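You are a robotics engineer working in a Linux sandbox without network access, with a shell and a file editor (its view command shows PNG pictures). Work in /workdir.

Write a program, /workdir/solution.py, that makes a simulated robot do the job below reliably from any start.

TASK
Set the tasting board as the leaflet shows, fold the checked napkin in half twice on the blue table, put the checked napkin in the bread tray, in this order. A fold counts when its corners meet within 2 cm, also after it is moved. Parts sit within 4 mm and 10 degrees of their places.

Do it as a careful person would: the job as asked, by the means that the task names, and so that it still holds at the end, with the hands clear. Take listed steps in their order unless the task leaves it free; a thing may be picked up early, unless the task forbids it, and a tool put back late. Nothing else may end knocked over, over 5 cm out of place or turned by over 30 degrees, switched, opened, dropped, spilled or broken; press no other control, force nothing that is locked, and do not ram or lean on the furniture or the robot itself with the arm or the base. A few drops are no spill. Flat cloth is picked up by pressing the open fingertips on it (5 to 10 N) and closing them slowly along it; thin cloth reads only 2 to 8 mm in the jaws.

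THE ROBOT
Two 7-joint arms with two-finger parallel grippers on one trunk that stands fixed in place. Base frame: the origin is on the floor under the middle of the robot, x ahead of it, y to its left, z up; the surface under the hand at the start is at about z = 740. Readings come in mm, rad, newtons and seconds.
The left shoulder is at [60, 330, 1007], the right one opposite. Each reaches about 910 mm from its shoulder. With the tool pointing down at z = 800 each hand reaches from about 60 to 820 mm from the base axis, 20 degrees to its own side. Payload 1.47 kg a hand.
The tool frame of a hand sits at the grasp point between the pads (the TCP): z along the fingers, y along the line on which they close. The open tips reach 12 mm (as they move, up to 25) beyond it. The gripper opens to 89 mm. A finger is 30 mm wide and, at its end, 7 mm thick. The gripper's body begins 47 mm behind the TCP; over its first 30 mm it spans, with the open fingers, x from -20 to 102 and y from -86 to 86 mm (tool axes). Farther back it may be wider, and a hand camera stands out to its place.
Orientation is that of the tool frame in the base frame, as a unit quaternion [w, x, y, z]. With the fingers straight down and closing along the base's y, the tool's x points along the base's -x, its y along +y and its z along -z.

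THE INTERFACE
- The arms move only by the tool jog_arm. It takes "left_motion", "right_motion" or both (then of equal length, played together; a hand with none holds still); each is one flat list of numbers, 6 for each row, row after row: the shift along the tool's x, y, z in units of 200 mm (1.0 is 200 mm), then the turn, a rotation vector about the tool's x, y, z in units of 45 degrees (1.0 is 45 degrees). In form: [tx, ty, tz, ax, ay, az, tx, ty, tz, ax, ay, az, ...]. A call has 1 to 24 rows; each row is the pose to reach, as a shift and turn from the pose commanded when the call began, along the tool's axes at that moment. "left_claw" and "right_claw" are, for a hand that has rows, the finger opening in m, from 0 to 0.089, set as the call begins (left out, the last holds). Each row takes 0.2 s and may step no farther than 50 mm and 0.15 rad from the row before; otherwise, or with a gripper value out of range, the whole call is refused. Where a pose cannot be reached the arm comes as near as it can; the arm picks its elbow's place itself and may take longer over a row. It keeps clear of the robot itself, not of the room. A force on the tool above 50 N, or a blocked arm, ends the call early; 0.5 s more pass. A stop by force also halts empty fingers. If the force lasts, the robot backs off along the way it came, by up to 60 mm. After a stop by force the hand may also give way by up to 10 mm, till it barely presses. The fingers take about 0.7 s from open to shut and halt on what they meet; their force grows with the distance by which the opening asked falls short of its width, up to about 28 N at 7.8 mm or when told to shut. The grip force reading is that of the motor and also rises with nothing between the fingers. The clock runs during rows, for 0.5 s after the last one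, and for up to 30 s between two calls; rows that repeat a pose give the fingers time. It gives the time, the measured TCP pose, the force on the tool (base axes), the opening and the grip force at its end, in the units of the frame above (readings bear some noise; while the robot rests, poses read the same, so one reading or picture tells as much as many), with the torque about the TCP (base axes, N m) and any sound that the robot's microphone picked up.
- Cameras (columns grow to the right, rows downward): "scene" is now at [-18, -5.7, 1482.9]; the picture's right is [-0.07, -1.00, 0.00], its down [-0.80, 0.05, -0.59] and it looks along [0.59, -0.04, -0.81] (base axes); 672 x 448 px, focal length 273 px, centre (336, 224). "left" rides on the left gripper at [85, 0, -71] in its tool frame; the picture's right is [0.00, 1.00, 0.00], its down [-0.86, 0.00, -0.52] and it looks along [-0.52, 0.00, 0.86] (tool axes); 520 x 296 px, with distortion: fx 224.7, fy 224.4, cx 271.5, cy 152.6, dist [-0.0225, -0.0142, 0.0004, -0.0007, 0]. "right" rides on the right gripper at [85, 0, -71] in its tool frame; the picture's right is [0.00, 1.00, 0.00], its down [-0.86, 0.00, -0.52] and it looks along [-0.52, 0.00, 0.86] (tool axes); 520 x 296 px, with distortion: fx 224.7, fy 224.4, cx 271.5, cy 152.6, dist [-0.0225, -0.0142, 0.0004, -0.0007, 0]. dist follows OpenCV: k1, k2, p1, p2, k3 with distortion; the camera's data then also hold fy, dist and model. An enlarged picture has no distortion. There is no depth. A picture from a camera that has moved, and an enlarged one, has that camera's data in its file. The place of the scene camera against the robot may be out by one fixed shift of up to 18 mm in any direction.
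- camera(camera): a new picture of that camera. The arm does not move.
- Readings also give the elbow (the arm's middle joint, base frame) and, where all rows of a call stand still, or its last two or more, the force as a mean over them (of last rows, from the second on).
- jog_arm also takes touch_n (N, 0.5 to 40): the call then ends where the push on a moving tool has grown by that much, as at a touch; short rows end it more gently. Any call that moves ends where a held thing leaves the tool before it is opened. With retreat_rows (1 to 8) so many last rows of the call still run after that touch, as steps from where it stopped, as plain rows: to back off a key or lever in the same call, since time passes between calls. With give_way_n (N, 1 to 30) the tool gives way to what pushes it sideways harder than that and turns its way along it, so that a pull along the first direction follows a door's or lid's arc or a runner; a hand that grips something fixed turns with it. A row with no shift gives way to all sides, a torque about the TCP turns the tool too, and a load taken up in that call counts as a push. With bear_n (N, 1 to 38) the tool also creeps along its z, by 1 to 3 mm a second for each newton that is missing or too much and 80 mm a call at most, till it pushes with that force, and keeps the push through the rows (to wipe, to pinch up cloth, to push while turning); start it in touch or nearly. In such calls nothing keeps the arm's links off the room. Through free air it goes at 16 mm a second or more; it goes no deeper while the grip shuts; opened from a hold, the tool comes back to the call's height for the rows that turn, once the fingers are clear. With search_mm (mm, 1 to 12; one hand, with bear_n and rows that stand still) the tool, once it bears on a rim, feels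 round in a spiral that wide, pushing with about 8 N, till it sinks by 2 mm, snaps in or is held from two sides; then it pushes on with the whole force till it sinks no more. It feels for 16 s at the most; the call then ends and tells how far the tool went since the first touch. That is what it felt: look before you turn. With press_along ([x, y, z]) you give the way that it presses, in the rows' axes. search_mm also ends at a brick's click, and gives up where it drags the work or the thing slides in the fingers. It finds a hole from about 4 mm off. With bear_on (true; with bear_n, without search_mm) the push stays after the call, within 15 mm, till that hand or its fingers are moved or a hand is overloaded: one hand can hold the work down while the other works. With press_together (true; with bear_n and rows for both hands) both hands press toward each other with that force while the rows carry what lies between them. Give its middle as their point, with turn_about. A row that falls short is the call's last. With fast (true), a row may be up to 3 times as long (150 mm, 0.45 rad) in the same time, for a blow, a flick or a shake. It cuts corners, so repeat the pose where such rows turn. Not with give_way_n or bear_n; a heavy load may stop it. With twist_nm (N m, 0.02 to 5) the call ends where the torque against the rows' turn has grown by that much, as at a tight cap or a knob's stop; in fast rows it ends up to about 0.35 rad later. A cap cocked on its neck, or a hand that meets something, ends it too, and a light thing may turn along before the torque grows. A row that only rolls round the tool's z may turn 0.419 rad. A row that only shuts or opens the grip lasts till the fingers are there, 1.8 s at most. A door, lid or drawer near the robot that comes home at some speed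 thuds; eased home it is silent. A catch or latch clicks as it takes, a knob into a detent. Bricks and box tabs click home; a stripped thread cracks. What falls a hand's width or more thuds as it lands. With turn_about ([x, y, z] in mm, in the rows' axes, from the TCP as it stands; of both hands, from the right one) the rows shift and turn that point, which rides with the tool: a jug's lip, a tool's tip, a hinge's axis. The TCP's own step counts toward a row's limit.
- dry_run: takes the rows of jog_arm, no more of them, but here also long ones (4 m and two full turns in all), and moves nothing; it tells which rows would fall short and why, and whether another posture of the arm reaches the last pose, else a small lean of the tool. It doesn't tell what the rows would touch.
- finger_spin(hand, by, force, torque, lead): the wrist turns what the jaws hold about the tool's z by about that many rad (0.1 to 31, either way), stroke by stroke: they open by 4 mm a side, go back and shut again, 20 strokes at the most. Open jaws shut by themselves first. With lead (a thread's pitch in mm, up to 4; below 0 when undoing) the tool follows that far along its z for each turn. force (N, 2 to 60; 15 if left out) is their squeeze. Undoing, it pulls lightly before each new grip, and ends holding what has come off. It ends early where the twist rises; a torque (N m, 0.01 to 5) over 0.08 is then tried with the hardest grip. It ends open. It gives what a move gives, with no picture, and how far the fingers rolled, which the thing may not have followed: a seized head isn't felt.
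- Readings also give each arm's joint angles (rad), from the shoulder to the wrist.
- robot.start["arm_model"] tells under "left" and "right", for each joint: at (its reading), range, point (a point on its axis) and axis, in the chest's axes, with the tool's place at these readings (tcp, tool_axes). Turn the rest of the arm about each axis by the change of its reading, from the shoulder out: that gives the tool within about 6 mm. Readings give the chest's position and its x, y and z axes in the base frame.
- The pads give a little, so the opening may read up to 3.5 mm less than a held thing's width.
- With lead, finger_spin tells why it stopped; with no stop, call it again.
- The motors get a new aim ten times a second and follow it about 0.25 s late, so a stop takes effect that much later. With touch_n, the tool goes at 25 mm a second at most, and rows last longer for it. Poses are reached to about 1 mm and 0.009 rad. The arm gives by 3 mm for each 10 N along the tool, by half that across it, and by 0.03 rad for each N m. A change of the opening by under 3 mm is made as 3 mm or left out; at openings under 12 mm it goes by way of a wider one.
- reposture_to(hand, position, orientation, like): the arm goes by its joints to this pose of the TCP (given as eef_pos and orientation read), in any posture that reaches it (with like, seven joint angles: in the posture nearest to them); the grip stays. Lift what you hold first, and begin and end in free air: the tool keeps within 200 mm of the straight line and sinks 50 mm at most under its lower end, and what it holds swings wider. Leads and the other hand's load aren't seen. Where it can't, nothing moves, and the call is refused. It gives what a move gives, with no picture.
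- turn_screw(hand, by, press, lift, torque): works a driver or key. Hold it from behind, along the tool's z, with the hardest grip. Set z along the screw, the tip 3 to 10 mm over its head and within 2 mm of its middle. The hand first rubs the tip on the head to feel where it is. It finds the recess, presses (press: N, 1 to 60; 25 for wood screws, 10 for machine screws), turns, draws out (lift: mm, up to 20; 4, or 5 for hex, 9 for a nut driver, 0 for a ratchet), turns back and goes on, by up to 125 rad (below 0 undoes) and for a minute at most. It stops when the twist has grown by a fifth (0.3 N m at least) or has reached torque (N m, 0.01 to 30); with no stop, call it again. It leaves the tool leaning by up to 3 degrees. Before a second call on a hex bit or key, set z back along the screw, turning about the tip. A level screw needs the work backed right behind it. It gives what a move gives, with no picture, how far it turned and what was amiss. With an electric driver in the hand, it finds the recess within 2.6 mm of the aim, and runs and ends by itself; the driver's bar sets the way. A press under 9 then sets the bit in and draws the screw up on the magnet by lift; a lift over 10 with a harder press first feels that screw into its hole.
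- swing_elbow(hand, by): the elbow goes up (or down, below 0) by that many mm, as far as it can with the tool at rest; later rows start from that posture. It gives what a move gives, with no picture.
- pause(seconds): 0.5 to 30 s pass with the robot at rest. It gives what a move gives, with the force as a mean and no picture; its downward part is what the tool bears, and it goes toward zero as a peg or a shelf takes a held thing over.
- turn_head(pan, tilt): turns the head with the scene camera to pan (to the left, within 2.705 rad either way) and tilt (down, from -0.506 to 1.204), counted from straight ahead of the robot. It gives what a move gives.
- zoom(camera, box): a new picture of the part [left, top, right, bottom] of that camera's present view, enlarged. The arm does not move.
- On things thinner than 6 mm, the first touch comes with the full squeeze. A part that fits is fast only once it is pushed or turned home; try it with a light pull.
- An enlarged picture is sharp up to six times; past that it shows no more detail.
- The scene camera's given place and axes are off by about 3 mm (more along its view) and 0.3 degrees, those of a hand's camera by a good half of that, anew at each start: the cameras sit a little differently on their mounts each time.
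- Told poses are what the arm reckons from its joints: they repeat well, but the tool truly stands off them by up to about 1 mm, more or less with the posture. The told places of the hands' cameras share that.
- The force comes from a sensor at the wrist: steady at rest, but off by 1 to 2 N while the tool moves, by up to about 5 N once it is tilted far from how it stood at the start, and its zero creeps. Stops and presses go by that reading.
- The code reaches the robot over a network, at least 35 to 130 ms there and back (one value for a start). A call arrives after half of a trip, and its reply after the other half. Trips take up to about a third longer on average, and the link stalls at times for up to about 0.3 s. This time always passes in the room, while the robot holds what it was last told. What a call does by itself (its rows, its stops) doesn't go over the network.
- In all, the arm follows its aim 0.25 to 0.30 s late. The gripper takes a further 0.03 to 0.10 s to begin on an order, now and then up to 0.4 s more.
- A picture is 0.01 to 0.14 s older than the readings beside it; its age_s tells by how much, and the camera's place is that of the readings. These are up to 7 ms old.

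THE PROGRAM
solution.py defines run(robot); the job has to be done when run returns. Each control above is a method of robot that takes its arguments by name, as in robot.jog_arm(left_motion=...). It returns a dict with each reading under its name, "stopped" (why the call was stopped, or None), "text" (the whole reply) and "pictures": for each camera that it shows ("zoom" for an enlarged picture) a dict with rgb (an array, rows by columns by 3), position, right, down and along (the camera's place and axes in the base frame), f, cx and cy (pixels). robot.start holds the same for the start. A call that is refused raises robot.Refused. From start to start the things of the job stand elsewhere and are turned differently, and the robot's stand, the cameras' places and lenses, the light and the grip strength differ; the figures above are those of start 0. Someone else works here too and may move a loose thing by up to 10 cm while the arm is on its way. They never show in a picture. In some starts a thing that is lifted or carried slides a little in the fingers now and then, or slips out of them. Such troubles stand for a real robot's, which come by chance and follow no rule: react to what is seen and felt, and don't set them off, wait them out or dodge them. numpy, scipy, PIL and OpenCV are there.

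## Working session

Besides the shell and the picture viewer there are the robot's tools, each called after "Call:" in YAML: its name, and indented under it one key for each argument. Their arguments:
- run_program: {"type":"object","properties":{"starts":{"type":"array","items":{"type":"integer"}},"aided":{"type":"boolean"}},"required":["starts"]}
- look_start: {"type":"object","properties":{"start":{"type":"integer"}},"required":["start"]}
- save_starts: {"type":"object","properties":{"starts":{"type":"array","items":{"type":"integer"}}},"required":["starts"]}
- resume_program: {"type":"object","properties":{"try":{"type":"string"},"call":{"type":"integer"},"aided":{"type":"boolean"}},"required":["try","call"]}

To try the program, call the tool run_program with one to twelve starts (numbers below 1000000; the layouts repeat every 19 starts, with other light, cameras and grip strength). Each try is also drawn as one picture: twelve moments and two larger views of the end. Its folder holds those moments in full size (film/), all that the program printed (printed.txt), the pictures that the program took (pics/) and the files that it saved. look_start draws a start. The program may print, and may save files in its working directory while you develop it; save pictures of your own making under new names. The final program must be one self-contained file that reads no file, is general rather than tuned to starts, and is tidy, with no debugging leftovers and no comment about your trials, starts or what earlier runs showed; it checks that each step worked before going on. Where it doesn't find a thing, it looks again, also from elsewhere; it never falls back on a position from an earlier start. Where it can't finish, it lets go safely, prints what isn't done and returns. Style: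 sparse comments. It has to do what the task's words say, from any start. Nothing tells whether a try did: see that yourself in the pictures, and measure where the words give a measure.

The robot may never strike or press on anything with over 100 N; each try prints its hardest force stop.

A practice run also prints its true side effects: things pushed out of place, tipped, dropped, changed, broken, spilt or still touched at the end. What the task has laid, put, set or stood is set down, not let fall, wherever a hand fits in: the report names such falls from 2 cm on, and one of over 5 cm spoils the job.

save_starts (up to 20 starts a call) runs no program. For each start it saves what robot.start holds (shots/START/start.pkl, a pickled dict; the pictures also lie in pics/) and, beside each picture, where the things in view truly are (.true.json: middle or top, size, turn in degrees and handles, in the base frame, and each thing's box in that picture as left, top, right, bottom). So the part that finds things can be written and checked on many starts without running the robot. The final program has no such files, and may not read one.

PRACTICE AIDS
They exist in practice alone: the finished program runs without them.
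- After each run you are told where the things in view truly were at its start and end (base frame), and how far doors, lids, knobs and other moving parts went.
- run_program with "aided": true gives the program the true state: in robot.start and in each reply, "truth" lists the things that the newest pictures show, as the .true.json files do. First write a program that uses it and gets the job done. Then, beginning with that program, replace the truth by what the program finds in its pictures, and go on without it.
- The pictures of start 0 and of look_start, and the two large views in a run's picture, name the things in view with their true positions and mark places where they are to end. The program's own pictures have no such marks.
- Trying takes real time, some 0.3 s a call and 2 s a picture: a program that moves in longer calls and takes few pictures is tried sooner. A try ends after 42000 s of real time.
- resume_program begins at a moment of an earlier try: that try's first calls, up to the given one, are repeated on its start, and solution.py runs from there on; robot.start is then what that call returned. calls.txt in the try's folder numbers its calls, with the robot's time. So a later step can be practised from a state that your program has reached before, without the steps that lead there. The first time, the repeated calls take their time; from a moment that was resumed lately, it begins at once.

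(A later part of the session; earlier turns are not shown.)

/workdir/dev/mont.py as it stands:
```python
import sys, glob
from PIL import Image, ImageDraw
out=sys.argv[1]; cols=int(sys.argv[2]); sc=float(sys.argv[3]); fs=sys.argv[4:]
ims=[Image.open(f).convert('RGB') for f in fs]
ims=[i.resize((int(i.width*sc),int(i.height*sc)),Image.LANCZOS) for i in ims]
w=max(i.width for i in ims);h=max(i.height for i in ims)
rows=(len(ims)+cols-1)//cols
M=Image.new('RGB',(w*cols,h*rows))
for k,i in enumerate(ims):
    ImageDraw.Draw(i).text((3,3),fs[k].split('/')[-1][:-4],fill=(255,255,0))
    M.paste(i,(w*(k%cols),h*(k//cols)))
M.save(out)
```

Call:
run_program:
  starts: [194,195,196,197,198,199,200,203,204,205,206,207]

```text
start 194: the program ran to its end; ended at 630 s after 445 calls; force stops 0; side effects: none; picture: runs/169_start194/film.png
truly, at the start (base frame, mm): beer tasting board middle [598.0, -326.0, 751.0], turned -107.0 degrees; tasting glass middle [364.0, -201.0, 784.0], turned -99.0 degrees; wheat beer card middle [320.0, -358.0, 770.0], turned -90.0 degrees; tasting glass middle [454.0, -188.0, 784.0], turned -111.0 degrees; pale beer card middle [320.0, -226.0, 770.0], turned -90.0 degrees; tasting glass middle [405.0, -361.0, 784.0], turned 149.0 degrees; amber beer card middle [320.0, -424.0, 770.0], turned -90.0 degrees; tasting glass middle [523.0, -531.0, 784.0], turned 93.0 degrees; hoppy beer card middle [320.0, -292.0, 770.0], turned -90.0 degrees; checked napkin middle [475.0, 45.0, 740.0], its own corners [[291.0, 234.0, 741.0], [289.0, -129.0, 741.0], [650.0, -138.0, 741.0], [651.0, 226.0, 741.0]], 100% lying open; blue table top [595.0, 20.0, 740.0], turned -90.0 degrees; bread tray top [501.0, 437.0, 745.0], turned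 -75.0 degrees
truly, at the end (base frame, mm): beer tasting board middle [598.0, -326.0, 751.0], turned -107.0 degrees; tasting glass middle [624.0, -296.0, 793.0], turned -59.0 degrees; wheat beer card middle [589.0, -210.0, 774.0], turned -107.0 degrees; tasting glass middle [645.0, -227.0, 793.0], turned -111.0 degrees; pale beer card middle [568.0, -279.0, 774.0], turned -107.0 degrees; tasting glass middle [605.0, -366.0, 793.0], turned 149.0 degrees; amber beer card middle [547.0, -349.0, 774.0], turned -107.0 degrees; tasting glass middle [582.0, -433.0, 793.0], turned 92.0 degrees; hoppy beer card middle [527.0, -417.0, 774.0], turned 73.0 degrees; checked napkin middle [498.0, 436.0, 749.0], its own corners [[592.0, 355.0, 746.0], [589.0, 354.0, 747.0], [594.0, 360.0, 749.0], [592.0, 367.0, 746.0]], 26% lying open; blue table top [595.0, 20.0, 740.0], turned -90.0 degrees; bread tray top [501.0, 437.0, 745.0], turned -75.0 degrees; bread tray middle [501.0, 437.0, 755.0], turned -75.0 degrees; domed lid middle [480.0, 885.0, 748.0], turned -90.0 degrees
an arm was stopped: stopped in row 17 (right hand): the held thing left the tool; the commanded pose is now the measured one; trying again

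start 195: the program ran to its end; ended at 550 s after 405 calls; force stops 0; side effects: none; picture: runs/169_start195/film.png
truly, at the start (base frame, mm): beer tasting board middle [687.0, -381.0, 751.0], turned -92.0 degrees; tasting glass middle [538.0, -322.0, 784.0], turned -2.0 degrees; wheat beer card middle [370.0, -408.0, 770.0], turned -90.0 degrees; tasting glass middle [393.0, -593.0, 784.0], turned -136.0 degrees; pale beer card middle [370.0, -275.0, 770.0], turned -90.0 degrees; tasting glass middle [430.0, -224.0, 784.0], turned 31.0 degrees; amber beer card middle [370.0, -474.0, 770.0], turned -90.0 degrees; tasting glass middle [450.0, -400.0, 784.0], turned -139.0 degrees; hoppy beer card middle [370.0, -342.0, 770.0], turned -90.0 degrees; checked napkin middle [525.0, -5.0, 740.0], its own corners [[341.0, 184.0, 741.0], [340.0, -179.0, 741.0], [700.0, -188.0, 741.0], [701.0, 176.0, 741.0]], 100% lying open; blue table top [645.0, -30.0, 740.0], turned -90.0 degrees; bread tray top [602.0, 342.0, 745.0], turned -102.0 degrees; leaflet middle [864.0, -330.0, 873.0], turned -90.0 degrees
truly, at the end (base frame, mm): beer tasting board middle [687.0, -381.0, 751.0], turned -92.0 degrees; tasting glass middle [704.0, -345.0, 793.0], turned -3.0 degrees; wheat beer card middle [649.0, -271.0, 774.0], turned -92.0 degrees; tasting glass middle [699.0, -489.0, 793.0], turned -137.0 degrees; pale beer card middle [646.0, -344.0, 774.0], turned -92.0 degrees; tasting glass middle [708.0, -274.0, 793.0], turned 31.0 degrees; amber beer card middle [643.0, -416.0, 774.0], turned -92.0 degrees; tasting glass middle [701.0, -417.0, 793.0], turned -145.0 degrees; hoppy beer card middle [641.0, -488.0, 774.0], turned -92.0 degrees; checked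 napkin middle [605.0, 349.0, 748.0], its own corners [[643.0, 228.0, 746.0], [642.0, 233.0, 748.0], [646.0, 238.0, 751.0], [648.0, 235.0, 746.0]], 26% lying open; blue table top [645.0, -30.0, 740.0], turned -90.0 degrees; bread tray top [602.0, 342.0, 745.0], turned -102.0 degrees; domed lid middle [530.0, 835.0, 748.0], turned -90.0 degrees
the glass is not where it was; trying again

start 196: the program ran to its end; ended at 590 s after 403 calls; force stops 0; side effects: none; picture: runs/169_start196/film.png
truly, at the start (base frame, mm): beer tasting board middle [534.0, -565.0, 751.0], turned -7.0 degrees; tasting glass middle [562.0, -429.0, 784.0], turned 4.0 degrees; wheat beer card middle [320.0, -458.0, 770.0], turned -90.0 degrees; tasting glass middle [243.0, -266.0, 784.0], turned -96.0 degrees; pale beer card middle [320.0, -326.0, 770.0], turned -90.0 degrees; tasting glass middle [271.0, -534.0, 784.0], turned 89.0 degrees; amber beer card middle [320.0, -524.0, 770.0], turned -90.0 degrees; tasting glass middle [387.0, -284.0, 784.0], turned -137.0 degrees; hoppy beer card middle [320.0, -392.0, 770.0], turned -90.0 degrees; checked napkin middle [438.0, -51.0, 740.0], its own corners [[256.0, 139.0, 741.0], [251.0, -224.0, 741.0], [611.0, -235.0, 741.0], [616.0, 128.0, 741.0]], 100% lying open; blue table top [595.0, -80.0, 740.0], turned -90.0 degrees; bread tray top [493.0, 343.0, 745.0], turned -83.0 degrees
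truly, at the end (base frame, mm): beer tasting board middle [534.0, -565.0, 751.0], turned -7.0 degrees; tasting glass middle [572.0, -555.0, 793.0], turned 5.0 degrees; wheat beer card middle [423.0, -593.0, 774.0], turned -8.0 degrees; tasting glass middle [643.0, -563.0, 793.0], turned -91.0 degrees; pale beer card middle [494.0, -602.0, 774.0], turned -7.0 degrees; tasting glass middle [429.0, -536.0, 793.0], turned 92.0 degrees; amber beer card middle [565.0, -611.0, 774.0], turned -7.0 degrees; tasting glass middle [501.0, -544.0, 793.0], turned -138.0 degrees; hoppy beer card middle [637.0, -621.0, 774.0], turned -7.0 degrees; checked napkin middle [489.0, 349.0, 749.0], its own corners [[561.0, 245.0, 747.0], [553.0, 245.0, 748.0], [561.0, 253.0, 751.0], [564.0, 257.0, 746.0]], 26% lying open; blue table top [595.0, -80.0, 740.0], turned -90.0 degrees; bread tray top [493.0, 343.0, 745.0], turned -83.0 degrees; domed lid middle [480.0, 785.0, 748.0], turned -90.0 degrees; bread tray middle [493.0, 343.0, 755.0], turned -83.0 degrees; domed lid middle [570.0, 785.0, 748.0], turned -90.0 degrees

start 197: the program ran to its end; ended at 594 s after 430 calls; force stops 0; side effects: none; picture: runs/169_start197/film.png
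truly, at the start (base frame, mm): beer tasting board middle [686.0, -250.0, 751.0], turned -87.0 degrees; tasting glass middle [541.0, -137.0, 784.0], turned 119.0 degrees; wheat beer card middle [370.0, -308.0, 770.0], turned -90.0 degrees; tasting glass middle [467.0, -220.0, 784.0], turned 8.0 degrees; pale beer card middle [370.0, -176.0, 770.0], turned -90.0 degrees; tasting glass middle [555.0, -398.0, 784.0], turned 128.0 degrees; amber beer card middle [370.0, -374.0, 770.0], turned -90.0 degrees; tasting glass middle [412.0, -475.0, 784.0], turned 50.0 degrees; hoppy beer card middle [370.0, -242.0, 770.0], turned -90.0 degrees; checked napkin middle [555.0, 101.0, 740.0], its own corners [[361.0, 279.0, 741.0], [380.0, -84.0, 741.0], [740.0, -71.0, 741.0], [720.0, 291.0, 741.0]], 100% lying open; blue table top [645.0, 70.0, 740.0], turned -90.0 degrees; bread tray top [496.0, 450.0, 745.0], turned -105.0 degrees; leaflet middle [878.0, -275.0, 873.0], turned -94.0 degrees
truly, at the end (base frame, mm): beer tasting board middle [687.0, -250.0, 751.0], turned -87.0 degrees; tasting glass middle [698.0, -140.0, 793.0], turned 115.0 degrees; wheat beer card middle [639.0, -144.0, 774.0], turned -87.0 degrees; tasting glass middle [701.0, -213.0, 793.0], turned 9.0 degrees; pale beer card middle [643.0, -217.0, 774.0], turned -87.0 degrees; tasting glass middle [709.0, -356.0, 793.0], turned 128.0 degrees; amber beer card middle [646.0, -287.0, 774.0], turned -87.0 degrees; tasting glass middle [705.0, -283.0, 793.0], turned 49.0 degrees; hoppy beer card middle [650.0, -360.0, 774.0], turned -87.0 degrees; checked napkin middle [504.0, 458.0, 748.0], its own corners [[529.0, 334.0, 747.0], [528.0, 337.0, 748.0], [537.0, 343.0, 753.0], [534.0, 345.0, 746.0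]], 27% lying open; blue table top [645.0, 70.0, 740.0], turned -90.0 degrees; bread tray top [496.0, 450.0, 745.0], turned -105.0 degrees; bread tray middle [496.0, 450.0, 755.0], turned -105.0 degrees
an arm was stopped: stopped in row 6 (right hand): the held thing left the tool; the commanded pose is now the measured one; trying again

start 198: the program ran to its end; ended at 529 s after 373 calls; force stops 0; side effects: none; picture: runs/169_start198/film.png
truly, at the start (base frame, mm): beer tasting board middle [628.0, -309.0, 751.0], turned -86.0 degrees; tasting glass middle [380.0, -339.0, 784.0], turned -169.0 degrees; wheat beer card middle [320.0, -358.0, 770.0], turned -90.0 degrees; tasting glass middle [457.0, -457.0, 784.0], turned -77.0 degrees; pale beer card middle [320.0, -226.0, 770.0], turned -90.0 degrees; tasting glass middle [507.0, -342.0, 784.0], turned -175.0 degrees; amber beer card middle [320.0, -424.0, 770.0], turned -90.0 degrees; tasting glass middle [262.0, -256.0, 784.0], turned 85.0 degrees; hoppy beer card middle [320.0, -292.0, 770.0], turned -90.0 degrees; checked napkin middle [497.0, 40.0, 740.0], its own corners [[319.0, 234.0, 741.0], [306.0, -128.0, 741.0], [666.0, -148.0, 741.0], [679.0, 215.0, 741.0]], 100% lying open; blue table top [595.0, 20.0, 740.0], turned -90.0 degrees; bread tray top [574.0, 402.0, 745.0], turned -87.0 degrees
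truly, at the end (base frame, mm): beer tasting board middle [628.0, -309.0, 751.0], turned -86.0 degrees; tasting glass middle [642.0, -271.0, 793.0], turned -169.0 degrees; wheat beer card middle [578.0, -205.0, 774.0], turned -86.0 degrees; tasting glass middle [653.0, -414.0, 793.0], turned -77.0 degrees; pale beer card middle [583.0, -276.0, 774.0], turned -86.0 degrees; tasting glass middle [647.0, -343.0, 793.0], turned -175.0 degrees; amber beer card middle [589.0, -348.0, 774.0], turned -86.0 degrees; tasting glass middle [637.0, -199.0, 793.0], turned 35.0 degrees; hoppy beer card middle [594.0, -420.0, 774.0], turned -86.0 degrees; checked napkin middle [579.0, 412.0, 753.0], its own corners [[647.0, 333.0, 794.0], [647.0, 333.0, 800.0], [652.0, 342.0, 794.0], [646.0, 340.0, 778.0]], 24% lying open; blue table top [595.0, 20.0, 740.0], turned -90.0 degrees; bread tray top [559.0, 460.0, 745.0], turned -86.0 degrees; bread tray middle [559.0, 460.0, 755.0], turned -86.0 degrees; domed lid middle [480.0, 885.0, 748.0], turned -90.0 degrees

start 199: the program ran to its end; ended at 568 s after 400 calls; force stops 0; side effects: none; picture: runs/169_start199/film.png
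truly, at the start (base frame, mm): beer tasting board middle [585.0, -340.0, 751.0], turned 85.0 degrees; tasting glass middle [462.0, -175.0, 784.0], turned 168.0 degrees; wheat beer card middle [270.0, -308.0, 770.0], turned -90.0 degrees; tasting glass middle [337.0, -490.0, 784.0], turned -4.0 degrees; pale beer card middle [270.0, -176.0, 770.0], turned -90.0 degrees; tasting glass middle [335.0, -360.0, 784.0], turned 42.0 degrees; amber beer card middle [270.0, -374.0, 770.0], turned -90.0 degrees; tasting glass middle [440.0, -444.0, 784.0], turned 89.0 degrees; hoppy beer card middle [270.0, -242.0, 770.0], turned -90.0 degrees; checked napkin middle [441.0, 81.0, 740.0], its own corners [[286.0, 294.0, 741.0], [233.0, -65.0, 741.0], [588.0, -124.0, 741.0], [641.0, 235.0, 741.0]], 100% lying open; blue table top [545.0, 70.0, 740.0], turned -90.0 degrees; bread tray top [476.0, 452.0, 745.0], turned -82.0 degrees; leaflet middle [770.0, -222.0, 873.0], turned -89.0 degrees
truly, at the end (base frame, mm): beer tasting board middle [585.0, -340.0, 751.0], turned 85.0 degrees; tasting glass middle [579.0, -230.0, 793.0], turned 168.0 degrees; wheat beer card middle [618.0, -451.0, 774.0], turned 85.0 degrees; tasting glass middle [571.0, -301.0, 793.0], turned -3.0 degrees; pale beer card middle [624.0, -379.0, 774.0], turned 85.0 degrees; tasting glass middle [565.0, -373.0, 793.0], turned 42.0 degrees; amber beer card middle [630.0, -307.0, 774.0], turned 85.0 degrees; tasting glass middle [559.0, -445.0, 793.0], turned 88.0 degrees; hoppy beer card middle [637.0, -236.0, 774.0], turned 85.0 degrees; checked napkin middle [482.0, 456.0, 748.0], its own corners [[556.0, 355.0, 747.0], [558.0, 356.0, 747.0], [563.0, 367.0, 752.0], [557.0, 370.0, 746.0]], 26%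 lying open; blue table top [545.0, 70.0, 740.0], turned -90.0 degrees; bread tray top [476.0, 452.0, 745.0], turned -82.0 degrees; bread tray middle [476.0, 452.0, 755.0], turned -82.0 degrees

start 200: the program ran to its end; ended at 552 s after 393 calls; force stops 0; side effects: none; picture: runs/169_start200/film.png
truly, at the start (base frame, mm): beer tasting board middle [666.0, -297.0, 751.0], turned -101.0 degrees; tasting glass middle [515.0, -176.0, 784.0], turned 23.0 degrees; wheat beer card middle [370.0, -308.0, 770.0], turned -90.0 degrees; tasting glass middle [321.0, -152.0, 784.0], turned -11.0 degrees; pale beer card middle [370.0, -175.0, 770.0], turned -90.0 degrees; tasting glass middle [496.0, -290.0, 784.0], turned -99.0 degrees; amber beer card middle [370.0, -374.0, 770.0], turned -90.0 degrees; tasting glass middle [429.0, -403.0, 784.0], turned 141.0 degrees; hoppy beer card middle [370.0, -242.0, 770.0], turned -90.0 degrees; checked napkin middle [547.0, 102.0, 740.0], its own corners [[366.0, 293.0, 741.0], [360.0, -70.0, 741.0], [719.0, -83.0, 741.0], [725.0, 281.0, 741.0]], 100% lying open; blue table top [645.0, 70.0, 740.0], turned -90.0 degrees; bread tray top [477.0, 481.0, 745.0], turned -110.0 degrees
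truly, at the end (base frame, mm): beer tasting board middle [666.0, -297.0, 751.0], turned -101.0 degrees; tasting glass middle [702.0, -194.0, 793.0], turned 23.0 degrees; wheat beer card middle [645.0, -183.0, 774.0], turned -101.0 degrees; tasting glass middle [689.0, -264.0, 793.0], turned -61.0 degrees; pale beer card middle [631.0, -253.0, 774.0], turned -101.0 degrees; tasting glass middle [676.0, -335.0, 793.0], turned -99.0 degrees; amber beer card middle [618.0, -325.0, 774.0], turned -101.0 degrees; tasting glass middle [662.0, -406.0, 793.0], turned 141.0 degrees; hoppy beer card middle [605.0, -395.0, 774.0], turned -101.0 degrees; checked napkin middle [475.0, 496.0, 753.0], its own corners [[472.0, 379.0, 777.0], [472.0, 380.0, 778.0], [482.0, 382.0, 783.0], [478.0, 390.0, 773.0]], 26% lying open; blue table top [645.0, 70.0, 740.0], turned -90.0 degrees; bread tray top [500.0, 541.0, 745.0], turned -108.0 degrees; bread tray middle [500.0, 541.0, 755.0], turned -108.0 degrees

start 203: the program ran to its end; ended at 601 s after 401 calls; force stops 0; side effects: none; picture: runs/169_start203/film.png
truly, at the start (base frame, mm): beer tasting board middle [720.0, -357.0, 751.0], turned 90.0 degrees; tasting glass middle [601.0, -241.0, 784.0], turned 94.0 degrees; wheat beer card middle [420.0, -308.0, 770.0], turned -90.0 degrees; tasting glass middle [556.0, -419.0, 784.0], turned 150.0 degrees; pale beer card middle [420.0, -175.0, 770.0], turned -90.0 degrees; tasting glass middle [369.0, -139.0, 784.0], turned 109.0 degrees; amber beer card middle [420.0, -374.0, 770.0], turned -90.0 degrees; tasting glass middle [541.0, -335.0, 784.0], turned 166.0 degrees; hoppy beer card middle [420.0, -242.0, 770.0], turned -90.0 degrees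; checked napkin middle [585.0, 50.0, 740.0], its own corners [[402.0, 240.0, 741.0], [399.0, -123.0, 741.0], [759.0, -133.0, 741.0], [762.0, 230.0, 741.0]], 100% lying open; blue table top [695.0, 70.0, 740.0], turned -90.0 degrees; bread tray top [612.0, 435.0, 745.0], turned -103.0 degrees
truly, at the end (base frame, mm): beer tasting board middle [722.0, -357.0, 751.0], turned 91.0 degrees; tasting glass middle [705.0, -248.0, 793.0], turned 95.0 degrees; wheat beer card middle [766.0, -465.0, 774.0], turned 91.0 degrees; tasting glass middle [708.0, -464.0, 793.0], turned 140.0 degrees; pale beer card middle [763.0, -392.0, 774.0], turned 90.0 degrees; tasting glass middle [707.0, -392.0, 793.0], turned 79.0 degrees; amber beer card middle [764.0, -321.0, 774.0], turned 91.0 degrees; tasting glass middle [707.0, -320.0, 793.0], turned 167.0 degrees; hoppy beer card middle [761.0, -248.0, 774.0], turned 91.0 degrees; checked napkin middle [617.0, 440.0, 748.0], its own corners [[643.0, 316.0, 747.0], [640.0, 321.0, 748.0], [646.0, 324.0, 751.0], [646.0, 323.0, 746.0]], 26% lying open; blue table top [695.0, 70.0, 740.0], turned -90.0 degrees; bread tray top [612.0, 435.0, 745.0], turned -103.0 degrees; bread tray middle [612.0, 435.0, 755.0], turned -103.0 degrees
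the glass is not where it was; trying again

start 204: the program ran to its end; ended at 542 s after 397 calls; force stops 0; side effects: none; picture: runs/169_start204/film.png
truly, at the start (base frame, mm): beer tasting board middle [657.0, -221.0, 751.0], turned -80.0 degrees; tasting glass middle [494.0, -111.0, 784.0], turned 54.0 degrees; wheat beer card middle [370.0, -258.0, 770.0], turned -90.0 degrees; tasting glass middle [312.0, -174.0, 784.0], turned -94.0 degrees; pale beer card middle [370.0, -125.0, 770.0], turned -90.0 degrees; tasting glass middle [333.0, -453.0, 784.0], turned 179.0 degrees; amber beer card middle [370.0, -324.0, 770.0], turned -90.0 degrees; tasting glass middle [489.0, -415.0, 784.0], turned -59.0 degrees; hoppy beer card middle [370.0, -192.0, 770.0], turned -90.0 degrees; checked napkin middle [507.0, 146.0, 740.0], its own corners [[312.0, 323.0, 741.0], [333.0, -39.0, 741.0], [693.0, -25.0, 741.0], [671.0, 338.0, 741.0]], 100% lying open; blue table top [645.0, 120.0, 740.0], turned -90.0 degrees; bread tray top [541.0, 522.0, 745.0], turned -97.0 degrees
truly, at the end (base frame, mm): beer tasting board middle [657.0, -221.0, 751.0], turned -79.0 degrees; tasting glass middle [652.0, -113.0, 793.0], turned 53.0 degrees; wheat beer card middle [596.0, -122.0, 774.0], turned -79.0 degrees; tasting glass middle [667.0, -182.0, 793.0], turned -144.0 degrees; pale beer card middle [609.0, -194.0, 774.0], turned -79.0 degrees; tasting glass middle [679.0, -252.0, 793.0], turned 179.0 degrees; amber beer card middle [623.0, -265.0, 774.0], turned -79.0 degrees; tasting glass middle [693.0, -323.0, 793.0], turned -60.0 degrees; hoppy beer card middle [636.0, -334.0, 774.0], turned -80.0 degrees; checked napkin middle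 [531.0, 532.0, 749.0], its own corners [[566.0, 410.0, 747.0], [569.0, 415.0, 748.0], [570.0, 419.0, 754.0], [569.0, 420.0, 746.0]], 26% lying open; blue table top [645.0, 120.0, 740.0], turned -90.0 degrees; bread tray top [541.0, 522.0, 745.0], turned -97.0 degrees; bread tray middle [541.0, 522.0, 755.0], turned -97.0 degrees

start 205: the program ran to its end; ended at 562 s after 384 calls; force stops 0; side effects: none; picture: runs/169_start205/film.png
truly, at the start (base frame, mm): beer tasting board middle [661.0, -245.0, 751.0], turned -96.0 degrees; tasting glass middle [476.0, -230.0, 784.0], turned 130.0 degrees; wheat beer card middle [370.0, -308.0, 770.0], turned -90.0 degrees; tasting glass middle [460.0, -464.0, 784.0], turned -94.0 degrees; pale beer card middle [370.0, -175.0, 770.0], turned -90.0 degrees; tasting glass middle [503.0, -381.0, 784.0], turned -138.0 degrees; amber beer card middle [370.0, -374.0, 770.0], turned -90.0 degrees; tasting glass middle [366.0, -462.0, 784.0], turned 103.0 degrees; hoppy beer card middle [370.0, -242.0, 770.0], turned -90.0 degrees; checked napkin middle [537.0, 73.0, 741.0], its own corners [[364.0, 270.0, 741.0], [344.0, -92.0, 741.0], [698.0, -112.0, 770.0], [723.0, 243.0, 741.0]], 100% lying open; blue table top [645.0, 70.0, 740.0], turned -90.0 degrees; bread tray top [574.0, 426.0, 745.0], turned -84.0 degrees; bread tray middle [574.0, 426.0, 755.0], turned -84.0 degrees
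truly, at the end (base frame, mm): beer tasting board middle [661.0, -245.0, 751.0], turned -96.0 degrees; tasting glass middle [674.0, -283.0, 793.0], turned 130.0 degrees; wheat beer card middle [630.0, -134.0, 774.0], turned -96.0 degrees; tasting glass middle [682.0, -210.0, 793.0], turned -94.0 degrees; pale beer card middle [623.0, -205.0, 774.0], turned -96.0 degrees; tasting glass middle [667.0, -353.0, 793.0], turned -138.0 degrees; amber beer card middle [616.0, -277.0, 774.0], turned -96.0 degrees; tasting glass middle [689.0, -138.0, 793.0], turned 103.0 degrees; hoppy beer card middle [609.0, -349.0, 774.0], turned -96.0 degrees; checked napkin middle [576.0, 430.0, 748.0], its own corners [[644.0, 322.0, 747.0], [640.0, 326.0, 748.0], [641.0, 333.0, 751.0], [647.0, 331.0, 746.0]], 27% lying open; blue table top [645.0, 70.0, 740.0], turned -90.0 degrees; bread tray top [574.0, 426.0, 745.0], turned -84.0 degrees; bread tray middle [574.0, 426.0, 755.0], turned -84.0 degrees

start 206: the program ran to its end; ended at 514 s after 401 calls; force stops 0; side effects: none; picture: runs/169_start206/film.png
truly, at the start (base frame, mm): beer tasting board middle [588.0, -335.0, 751.0], turned -88.0 degrees; tasting glass middle [470.0, -224.0, 784.0], turned -151.0 degrees; wheat beer card middle [370.0, -358.0, 770.0], turned -90.0 degrees; tasting glass middle [288.0, -329.0, 784.0], turned 54.0 degrees; pale beer card middle [370.0, -225.0, 770.0], turned -90.0 degrees; tasting glass middle [470.0, -486.0, 784.0], turned 116.0 degrees; amber beer card middle [370.0, -424.0, 770.0], turned -90.0 degrees; tasting glass middle [383.0, -516.0, 784.0], turned 156.0 degrees; hoppy beer card middle [370.0, -292.0, 770.0], turned -90.0 degrees; checked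 napkin middle [517.0, 52.0, 740.0], its own corners [[343.0, 249.0, 741.0], [323.0, -113.0, 741.0], [682.0, -139.0, 741.0], [702.0, 224.0, 741.0]], 100% lying open; blue table top [645.0, 20.0, 740.0], turned -90.0 degrees; bread tray top [602.0, 439.0, 745.0], turned -107.0 degrees; leaflet middle [812.0, -335.0, 873.0], turned -90.0 degrees
truly, at the end (base frame, mm): beer tasting board middle [588.0, -335.0, 751.0], turned -88.0 degrees; tasting glass middle [601.0, -226.0, 793.0], turned -151.0 degrees; wheat beer card middle [543.0, -228.0, 774.0], turned -88.0 degrees; tasting glass middle [603.0, -298.0, 793.0], turned 53.0 degrees; pale beer card middle [545.0, -300.0, 774.0], turned -88.0 degrees; tasting glass middle [607.0, -442.0, 793.0], turned 116.0 degrees; amber beer card middle [547.0, -373.0, 774.0], turned -88.0 degrees; tasting glass middle [606.0, -370.0, 793.0], turned 156.0 degrees; hoppy beer card middle [550.0, -444.0, 774.0], turned -88.0 degrees; checked napkin middle [604.0, 443.0, 748.0], its own corners [[646.0, 325.0, 747.0], [649.0, 327.0, 748.0], [660.0, 335.0, 752.0], [650.0, 336.0, 746.0]], 26% lying open; blue table top [645.0, 20.0, 740.0], turned -90.0 degrees; bread tray top [602.0, 439.0, 745.0], turned -107.0 degrees; bread tray middle [602.0, 439.0, 755.0], turned -107.0 degrees; domed lid middle [530.0, 885.0, 748.0], turned -90.0 degrees

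start 207: the program ran to its end; ended at 602 s after 411 calls; force stops 0; side effects: none; picture: runs/169_start207/film.png
truly, at the start (base frame, mm): beer tasting board middle [696.0, -337.0, 751.0], turned 71.0 degrees; tasting glass middle [493.0, -179.0, 784.0], turned -18.0 degrees; wheat beer card middle [420.0, -358.0, 770.0], turned -90.0 degrees; tasting glass middle [534.0, -323.0, 784.0], turned -154.0 degrees; pale beer card middle [420.0, -226.0, 770.0], turned -90.0 degrees; tasting glass middle [473.0, -524.0, 784.0], turned 129.0 degrees; amber beer card middle [420.0, -424.0, 770.0], turned -90.0 degrees; tasting glass middle [352.0, -210.0, 784.0], turned -144.0 degrees; hoppy beer card middle [420.0, -292.0, 770.0], turned -90.0 degrees; checked napkin middle [563.0, 62.0, 740.0], its own corners [[379.0, 250.0, 741.0], [378.0, -112.0, 741.0], [738.0, -120.0, 741.0], [739.0, 243.0, 741.0]], 100% lying open; blue table top [695.0, 20.0, 740.0], turned -90.0 degrees; bread tray top [592.0, 406.0, 745.0], turned -87.0 degrees
truly, at the end (base frame, mm): beer tasting board middle [696.0, -337.0, 751.0], turned 71.0 degrees; tasting glass middle [717.0, -229.0, 793.0], turned -18.0 degrees; wheat beer card middle [700.0, -453.0, 774.0], turned 71.0 degrees; tasting glass middle [669.0, -365.0, 793.0], turned -154.0 degrees; pale beer card middle [724.0, -385.0, 774.0], turned 71.0 degrees; tasting glass middle [646.0, -433.0, 793.0], turned 129.0 degrees; amber beer card middle [748.0, -316.0, 774.0], turned 71.0 degrees; tasting glass middle [693.0, -296.0, 793.0], turned -155.0 degrees; hoppy beer card middle [770.0, -248.0, 774.0], turned 70.0 degrees; checked napkin middle [577.0, 415.0, 749.0], its own corners [[653.0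, 312.0, 747.0], [648.0, 314.0, 748.0], [654.0, 323.0, 752.0], [652.0, 324.0, 746.0]], 25% lying open; blue table top [695.0, 20.0, 740.0], turned -90.0 degrees; bread tray top [592.0, 406.0, 745.0], turned -87.0 degrees; bread tray middle [592.0, 406.0, 755.0], turned -87.0 degrees
the board is not in sight; trying again
```

```bash
cd /workdir && ls runs | tail -15 && ls runs/169_start198 runs/169_start198/pics | tail -30 && tail -25 runs/169_start198/calls.txt | cut -c1-250
```

```text
166_start188
167_start188
168_start188
169_start194
169_start195
169_start196
169_start197
169_start198
169_start199
169_start200
169_start203
169_start204
169_start205
169_start206
169_start207
336_right.json
336_right.png
338_left.json
338_left.png
339_right.json
339_right.png
355_scene.json
355_scene.png
356_zoom.json
356_zoom.png
376_scene.json
376_scene.png
377_zoom.json
377_zoom.png
380_scene.json
380_scene.png
381_scene.json
381_scene.png
382_zoom.json
382_zoom.png
384_left.json
384_left.png
405_scene.json
405_scene.png
413_scene.json
413_scene.png
414_scene.json
414_scene.png
415_zoom.json
415_zoom.png
349 480.2 s jog_arm
350 481.6 s jog_arm
351 482.9 s jog_arm
352 484.3 s jog_arm
353 485.7 s jog_arm
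354 486.5 s jog_arm
355 487.9 s jog_arm
356 489.2 s jog_arm
357 490.1 s jog_arm
358 490.9 s jog_arm
359 491.8 s jog_arm
360 497.2 s jog_arm
361 502.7 s jog_arm
362 505.1 s jog_arm
363 505.2 s camera
364 510.7 s jog_arm
365 516.1 s jog_arm
366 519.2 s jog_arm
367 520.8 s jog_arm
368 522.1 s jog_arm
369 526.7 s jog_arm
370 528.3 s reposture_to
371 528.4 s camera
372 528.9 s camera
373 529.2 s zoom
```

```bash
cd /workdir && cat src/napkin.py
```

```text
# ---------------------------------------------------------------- folding the napkin

BITE = 35.0


class Strip:
    """The once-folded napkin: u counts from its near end, v from its open edge to the crease."""

    def __init__(self, middle, angle=PI / 4):
        self.middle, self.angle = middle, angle
        self.along, self.across = heading(angle), heading(angle - PI / 2)

    def point(self, u, v, z=0.0):
        return self.middle + (u - NAPKIN / 2) * self.along + (v - NAPKIN / 4) * self.across + z * UP

    def hold(self, hand, p, degrees, lean):
        """The pose with the shut fingertips at p, turned by so many degrees against the strip."""
        return within_reach(hand, p, self.angle + math.radians(degrees), SHUT, lean)


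def place_for_strip(view, napkin):
    """A free stretch of table on which both arms reach the once-folded napkin."""
    points = grid(CLOTH * UP, X, span(100, 1000, 4), Y, span(-600, 600, 4))
    rgb = view.sample(points)
    table = table_top(rgb)
    cloth = ndimage.binary_dilation(napkin.covers(points), iterations=3)
    free = ndimage.binary_closing(is_table(rgb) | cloth, iterations=2) | ~ndimage.binary_erosion(table, iterations=6)
    strips = Strip(grid(CLOTH * UP, X, span(440, 620, 5), Y, span(-160, 160, 5)).reshape(-1, 3))

    def room(mask, vs):
        inside = 4 * (ndimage.distance_transform_edt(mask) - ndimage.distance_transform_edt(~mask))
        covered = np.array([strips.point(u, v) for u in span(0, 375, 15) for v in vs])
        index = np.moveaxis((covered - points[0, 0])[..., :2] / 4, -1, 0)
        return ndimage.map_coordinates(inside, index, order=1, mode="nearest").min(0)

    cramped = np.maximum(25 - room(table, [-5, 185]), 0) + np.maximum(25 - room(free, span(-45, 195, 15)), 0)
    stretch = sum(np.maximum(apart(strips.point(u, 150), SHOULDERS[h]) - reach, 0)
                  for h, u, reach in ((R, 352, 760), (L, 210, 645), (L, 210, 660)))
    return Strip(strips.middle[np.argmin(3 * cramped + stretch + apart(strips.middle, [520, -20]) / 5)])


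def pinch(arms, goals, gaps, drift=np.zeros(3)):
    """Presses the open fingertips on the cloth and closes them along it, gap by gap. Returns the poses then.

    With `drift` the hand moves along, a step ahead of the jaws, so that the finger on that side stays put.
    """
    def pressing(way):
        now = {}
        for h, P in goals.items():
            down = axes(P)[:, 2]
            now[h] = shifted(P, drift * way + down * (arms.tcp(h)[2] - P[2]) / down[2])
        return now

    arms.touch_down(goals)
    arms.move(pressing(0), rest=3, bear_n=7)
    for gap in gaps:
        way = (gaps[0] - max(gap - 4, 3)) / 2
        arms.play({h: [P] for h, P in pressing(way).items()}, {h: gap for h in goals}, bear_n=7)
    arms.grip({h: 0 for h in goals}, rest=0)
    base = pressing(way)
    arms.move({h: shifted(P, 12 * UP) for h, P in base.items()})
    check_hold(arms, goals)
    return base


def check_hold(arms, hands):
    if not all(arms.holds(h) for h in hands):
        raise Failed("the napkin is not in the fingers")


def let_go(arms, hands):
    arms.grip({h: 24 for h in hands}, rest=2)
    arms.shift_by(hands, 100 * UP)


def pinch_fold(arms, hand, spot, inward, yaw):
    """Pinches a folded edge against a finger that stays put on the cloth. Returns the pose and the way inward."""
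    def over(p, turn=0.0):
        return fingertips_at(p, min(yaw + turn, 2 * PI + bearing(p - SHOULDERS[hand])), opening)

    spot, toward_camera, opening = at_height(spot, CLOTH + 6), -heading(yaw), BITE + 9
    arms.follow({hand: [over(spot + 120 * UP), over(spot + 60 * UP)]}, {hand: opening}, rest=2)
    close = Cloth(arms.look(hand), spot, 110, 0.5)
    ends = [close.edge(spot + s * toward_camera, -inward, 30) for s in (-5, 55)]
    turn = wrap(bearing(ends[1] - ends[0]) - bearing(toward_camera))
    inward = heading(bearing(inward) + turn)
    goal = over(at_height(ends[0] + 5 * toward_camera + (BITE - opening / 2) * inward, CLOTH + 1), turn)
    return pinch(arms, {hand: goal}, [*np.arange(opening, 5, -4), 0], inward)[hand], inward


def middle_line(arms, napkin):
    """Poses for pinching the open napkin at both ends of its middle line, measured by the hands' cameras."""
    middle, angle, size = napkin.frame()
    ahead, left = heading(angle), heading(angle + PI / 2)
    outward, inward_yaw = {L: left, R: -left}, {L: PI / 2, R: 1.5 * PI}
    arms.move({h: pose(at_height(middle + o * (size[1] / 2 - 10), 890), inward_yaw[h] + angle)
               for h, o in outward.items()}, {L: OPEN, R: OPEN}, rest=2)
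    seen, corners, spots, sign = [], [], {}, None
    for h, o in outward.items():
        arms.calibrate_hand(h)
        side = Cloth(arms.look(h), middle + o * size[1] / 2, 250)
        seen += [napkin.corner(o + ahead), napkin.corner(o - ahead)]
        corners += [side.corner(o + ahead), side.corner(o - ahead)]
        spots[h], sign = side.check_line(side.edge(np.mean(corners[-2:], 0), o) - 20.5 * o, ahead, sign)
    if apart(seen, corners).max() > 22:
        raise Failed("the napkin is not where it was")
    turn = bearing(spots[L] - spots[R]) - PI / 2
    goals = {h: fingertips_at(p, inward_yaw[h] + turn, 40) for h, p in spots.items()}
    arms.move({h: shifted(P, 45 * UP) for h, P in goals.items()}, {L: 40, R: 40}, rest=1)
    for h, o in outward.items():
        close, edge = Cloth(arms.look(h), spots[h], 70, 0.5), spots[h] + 20.5 * o
        if apart([close.edge(edge, o, 10), close.check_line(spots[h], ahead, sign)[0]], [edge, spots[h]]).max() > 4:
            raise Failed("the napkin is not where it was")
    arms.calibrate_scene(napkin.view, seen, corners)
    return goals


def first_fold(arms):
    """Lifts the napkin by its middle line, turns it and lays it down doubled; the right hand keeps hold."""
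    arms.park(yaws={L: PI / 2, R: 1.5 * PI})
    napkin = find_napkin(arms, folds=0)
    strip = place_for_strip(arms.look("scene"), napkin)
    base = pinch(arms, middle_line(arms, napkin), [40, 14, 0])
    centre, turn = (base[L][:3] + base[R][:3]) / 2, strip.angle - base[L][3]
    way = [(centre + t * (strip.point(180, -67) - centre), t, 197) for t in np.linspace(0, 1, 6)]
    way += [(strip.point(180, v), 1, z) for v, z in ((-42, 168), (9, 122), (60, 71), (103, 34), (137, 14), (158, 10))]
    routes = {h: [] for h in HANDS}
    for (p, share, z), (h, P) in itertools.product(way, base.items()):
        tips = p + Rotation.from_rotvec(share * turn * UP).apply(P[:3] - centre)
        routes[h].append(within_reach(h, at_height(tips, P[2] - SHUT + z), P[3] + share * turn, SHUT))
    arms.follow(routes, step=20)
    let_go(arms, [L])
    return strip


def take_open_corner(arms, strip):
    """Stands the strip's near end on edge with the right hand, so that the left can grip both layers by their faces."""
    def raised(u, v, share):
        return foot + Rotation.from_rotvec(-share * PI / 2 * hinge).apply(strip.point(u, v) - foot)

    foot, hinge, left = strip.point(10, 0), heading(strip.angle - PI / 4), heading(strip.angle + PI / 4)
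    raising = [strip.hold(R, raised(20, 158, t) + 10 * (1 - t) * UP, 180 - 45 * t, -0.6 * t * hinge)
               for t in span(0, 1, 0.25)]
    arms.follow({R: raising[1:]}, step=15, rest=2)
    goal = strip.hold(L, raised(31, 52, 1) - 4 * left, 135, hinge)
    before = shifted(goal, -55 * axes(goal)[:, 2])
    approach = [pose(at_height(before[:3] + 40 * hinge + 190 * left, 900), goal[3]),
                shifted(before, 40 * left + 50 * UP), before]
    arms.follow({L: approach[:2]}, {L: 85})
    arms.last = arms.robot.swing_elbow(hand=L, by=300)
    arms.move({L: before})
    arms.move({L: goal}, step=15, rest=1)
    for opening in (60, 40, 20, 0, 0):
        arms.grip({L: opening}, rest=0)
    try:
        check_hold(arms, HANDS)
    except Failed:
        arms.grip({L: 60})
        arms.follow({L: approach[::-1]})
        arms.follow({R: raising[::-1]}, step=15)
        raise


def flip(arms, strip):
    """Carries the strip's near end over onto its far end, by the crease and by the open corner."""
    crease = [(130, 146, 120, 90, 0.55), (200, 151, 125, 65, 0.45), (280, 150, 95, 40, 0.25),
              (339, 149, 45, 28, 0.05), (354, 149, 14, 25, 0)]
    corner = [(110, 49, 100, 0.3, 0), (200, 49, 125, 0.33, 0), (280, 48, 95, 0.4, 0.15),
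              (335, 47, 45, 0.45, 0.25), (351, 47, 18, 0.45, 0.25)]
    along, across = strip.along, strip.across
    arms.follow({R: [strip.hold(R, strip.point(*p), turn, -lean * across) for *p, turn, lean in crease],
                 L: [strip.hold(L, strip.point(*p), 90, lean * across - back * along) for *p, lean, back in corner]},
                step=20)
    arms.grip({R: 24}, rest=1)  # first, or the taut cloth pulls the corners aside
    arms.grip({L: 16}, rest=1)
    out = -arms.tool(L)[:, 2]
    away = {R: (25 * UP, 70 * UP - 20 * along, 130 * UP - 120 * along),
            L: (25 * out + 10 * along, 70 * out + 20 * along, 150 * out - 40 * across)}
    arms.follow({h: [shifted(arms.pose(h), step) for step in away[h]] for h in HANDS}, step=15)


def second_fold(arms, strip):
    """Folds the strip in half, taking hold of its crease again if it has slipped. Returns how it is turned."""
    arms.park([L] if arms.holds(R) else HANDS)
    seen = Strip(*find_napkin(arms, 1, strip.angle).frame(strip.angle)[:2])
    if not arms.holds(R) or apart(seen.middle, strip.middle) > 20:
        strip = Strip(seen.point(175, 92), seen.angle)
        let_go(arms, [R])
        pinch_fold(arms, R, strip.point(20, 176), -strip.across, strip.angle + PI)
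    take_open_corner(arms, strip)
    flip(arms, strip)
    arms.park()
    return find_napkin(arms, 2, strip.angle).frame(strip.angle)[1]


def fold_napkin(arms):
    """Folds the napkin twice. Returns the bearing from its second fold to its loose ends."""
    strip = attempt(arms, lambda _: first_fold(arms))
    return attempt(arms, lambda _: second_fold(arms, strip), 3)


# ---------------------------------------------------------------- putting the napkin in the tray

TRAY_SIZE, TRAY_RIM = (255.0, 255.0), 770.0
OFF_MIDDLE, TRAIL, SLANT, LIFT = 45.0, 86.0, 0.66, 44.0


class Tray:
    """The bread tray; `way` is the direction across it that points most to the left."""

    def __init__(self, view):
        centre, angle = find_block(view, TRAY_SIZE, TRAY_RIM, "tray")
        marks = outline_marks(view, centre, angle, TRAY_SIZE)
        self.centre, angle, _ = fit_edges(view, centre, angle, marks, (14, 6, 4), 2.0)
        self.way = heading(wrap(angle, PI / 2, PI / 2))
        self.side = np.cross(UP, self.way)

    def distance(self, p):
        """How far p is outside the tray's outline."""
        return np.abs((p - self.centre) @ np.c_[self.way, self.side]).max(-1) - TRAY_SIZE[0] / 2

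    def has_moved(self, view):
        ground = grid(at_height(self.centre, TABLE), self.way, span(-110, 110, 5), self.side, span(-110, 110, 5))
        return is_table(view.sample(ground)).mean() > 0.06


def tow(start, outward, tray):
    """Poses that draw the napkin behind the hand, round in a curve and over the rim, and square it in the tray.

    `outward` is the bearing that its held edge faces. Held off the middle, it trails at a slant and turns
    late; the hand does the same, or it would fan the layers out. The curve ends before the rim, since a
    crease that is pushed sideways there rolls up.
    """
    way = heading(bearing(tray.way) + 0.05)
    turn = late = outward + SLANT
    middle, yaw, route = start[:3] - TRAIL * heading(turn), start[3] - turn, []
    for _ in range(300):
        rest = tray.centre - 21 * tray.side - middle
        ahead, aside = rest @ way, rest @ np.cross(UP, way)
        if ahead < 2:
            break
        steer = math.atan2(aside, max(35, 0.2 * ahead)) if ahead > 35 else 0.45
        turn += np.clip(bearing(way) + steer - turn, -0.2, 0.08)
        late += (turn - late) / 4
        middle = middle + 5 * heading(turn)
        hand = middle + TRAIL * heading(turn)
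        lift = min(np.interp(ahead, [5, 50], [19, LIFT]), np.interp(tray.distance(hand), [45, 90], [LIFT, 20]))
        route.append(pose(at_height(hand, start[2] + lift), yaw + late))
    return route[::-2][::-1]


def put_in_tray(arms, angle):
    """Takes the folded napkin by its second fold and draws it, low, into the tray."""
    def look():
        arms.park(yaws={L: 1.5 * PI})
        tray, napkin = arms.find(Tray, L, [430]), find_napkin(arms, 2, angle)
        return tray, napkin, np.mean(tray.distance(napkin.points) < 0) > 0.95

    def carry(_):
        nonlocal angle
        tray, napkin, done = look()
        if done:
            return
        middle, angle, size = napkin.frame(angle)
        spot = middle - heading(angle) * size[0] / 2 + heading(angle - PI / 2) * OFF_MIDDLE
        base, inward = pinch_fold(arms, L, spot, heading(angle), angle + 1.5 * PI)
        route = tow(base, bearing(inward) + PI, tray)
        rim = max(1, int(np.argmax([tray.distance(P[:3]) < 75 for P in route])))
        try:
            arms.follow({L: route[:rim]}, step=8)
            check_hold(arms, [L])
            if tray.has_moved(arms.look("scene")):
                raise Failed("the tray is not where it was")
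            arms.follow({L: route[rim - 1:]}, step=8)
        finally:
            angle += arms.pose(L)[3] - base[3]
        let_go(arms, [L])
        if not look()[2]:
            raise Failed("the napkin does not lie in the tray")

    attempt(arms, carry)
```

```bash
cd /workdir && ls runs/169_start198/ runs/169_start198/film; ls runs/169_start200/pics | tail -14; python3 dev/mont.py pics/m.png 2 1.0 runs/169_start198/pics/380_scene.png runs/169_start198/pics/405_scene.png runs/169_start198/pics/413_scene.png runs/169_start198/pics/415_zoom.png 2>&1 || python3 mont.py pics/m.png 2 1.0 runs/169_start198/pics/380_scene.png runs/169_start198/pics/405_scene.png runs/169_start198/pics/413_scene.png runs/169_start198/pics/415_zoom.png
```

```text
runs/169_start198/:
calls.txt
film
film.png
pics
printed.txt
solution.py

runs/169_start198/film:
00_0s.png
01_41s.png
02_63s.png
03_99s.png
04_126s.png
05_179s.png
06_224s.png
07_315s.png
08_380s.png
09_467s.png
10_505s.png
11_529s.png
401_scene.json
401_scene.png
402_zoom.json
402_zoom.png
404_left.json
404_left.png
425_scene.json
425_scene.png
433_scene.json
433_scene.png
434_scene.json
434_scene.png
435_zoom.json
435_zoom.png
```

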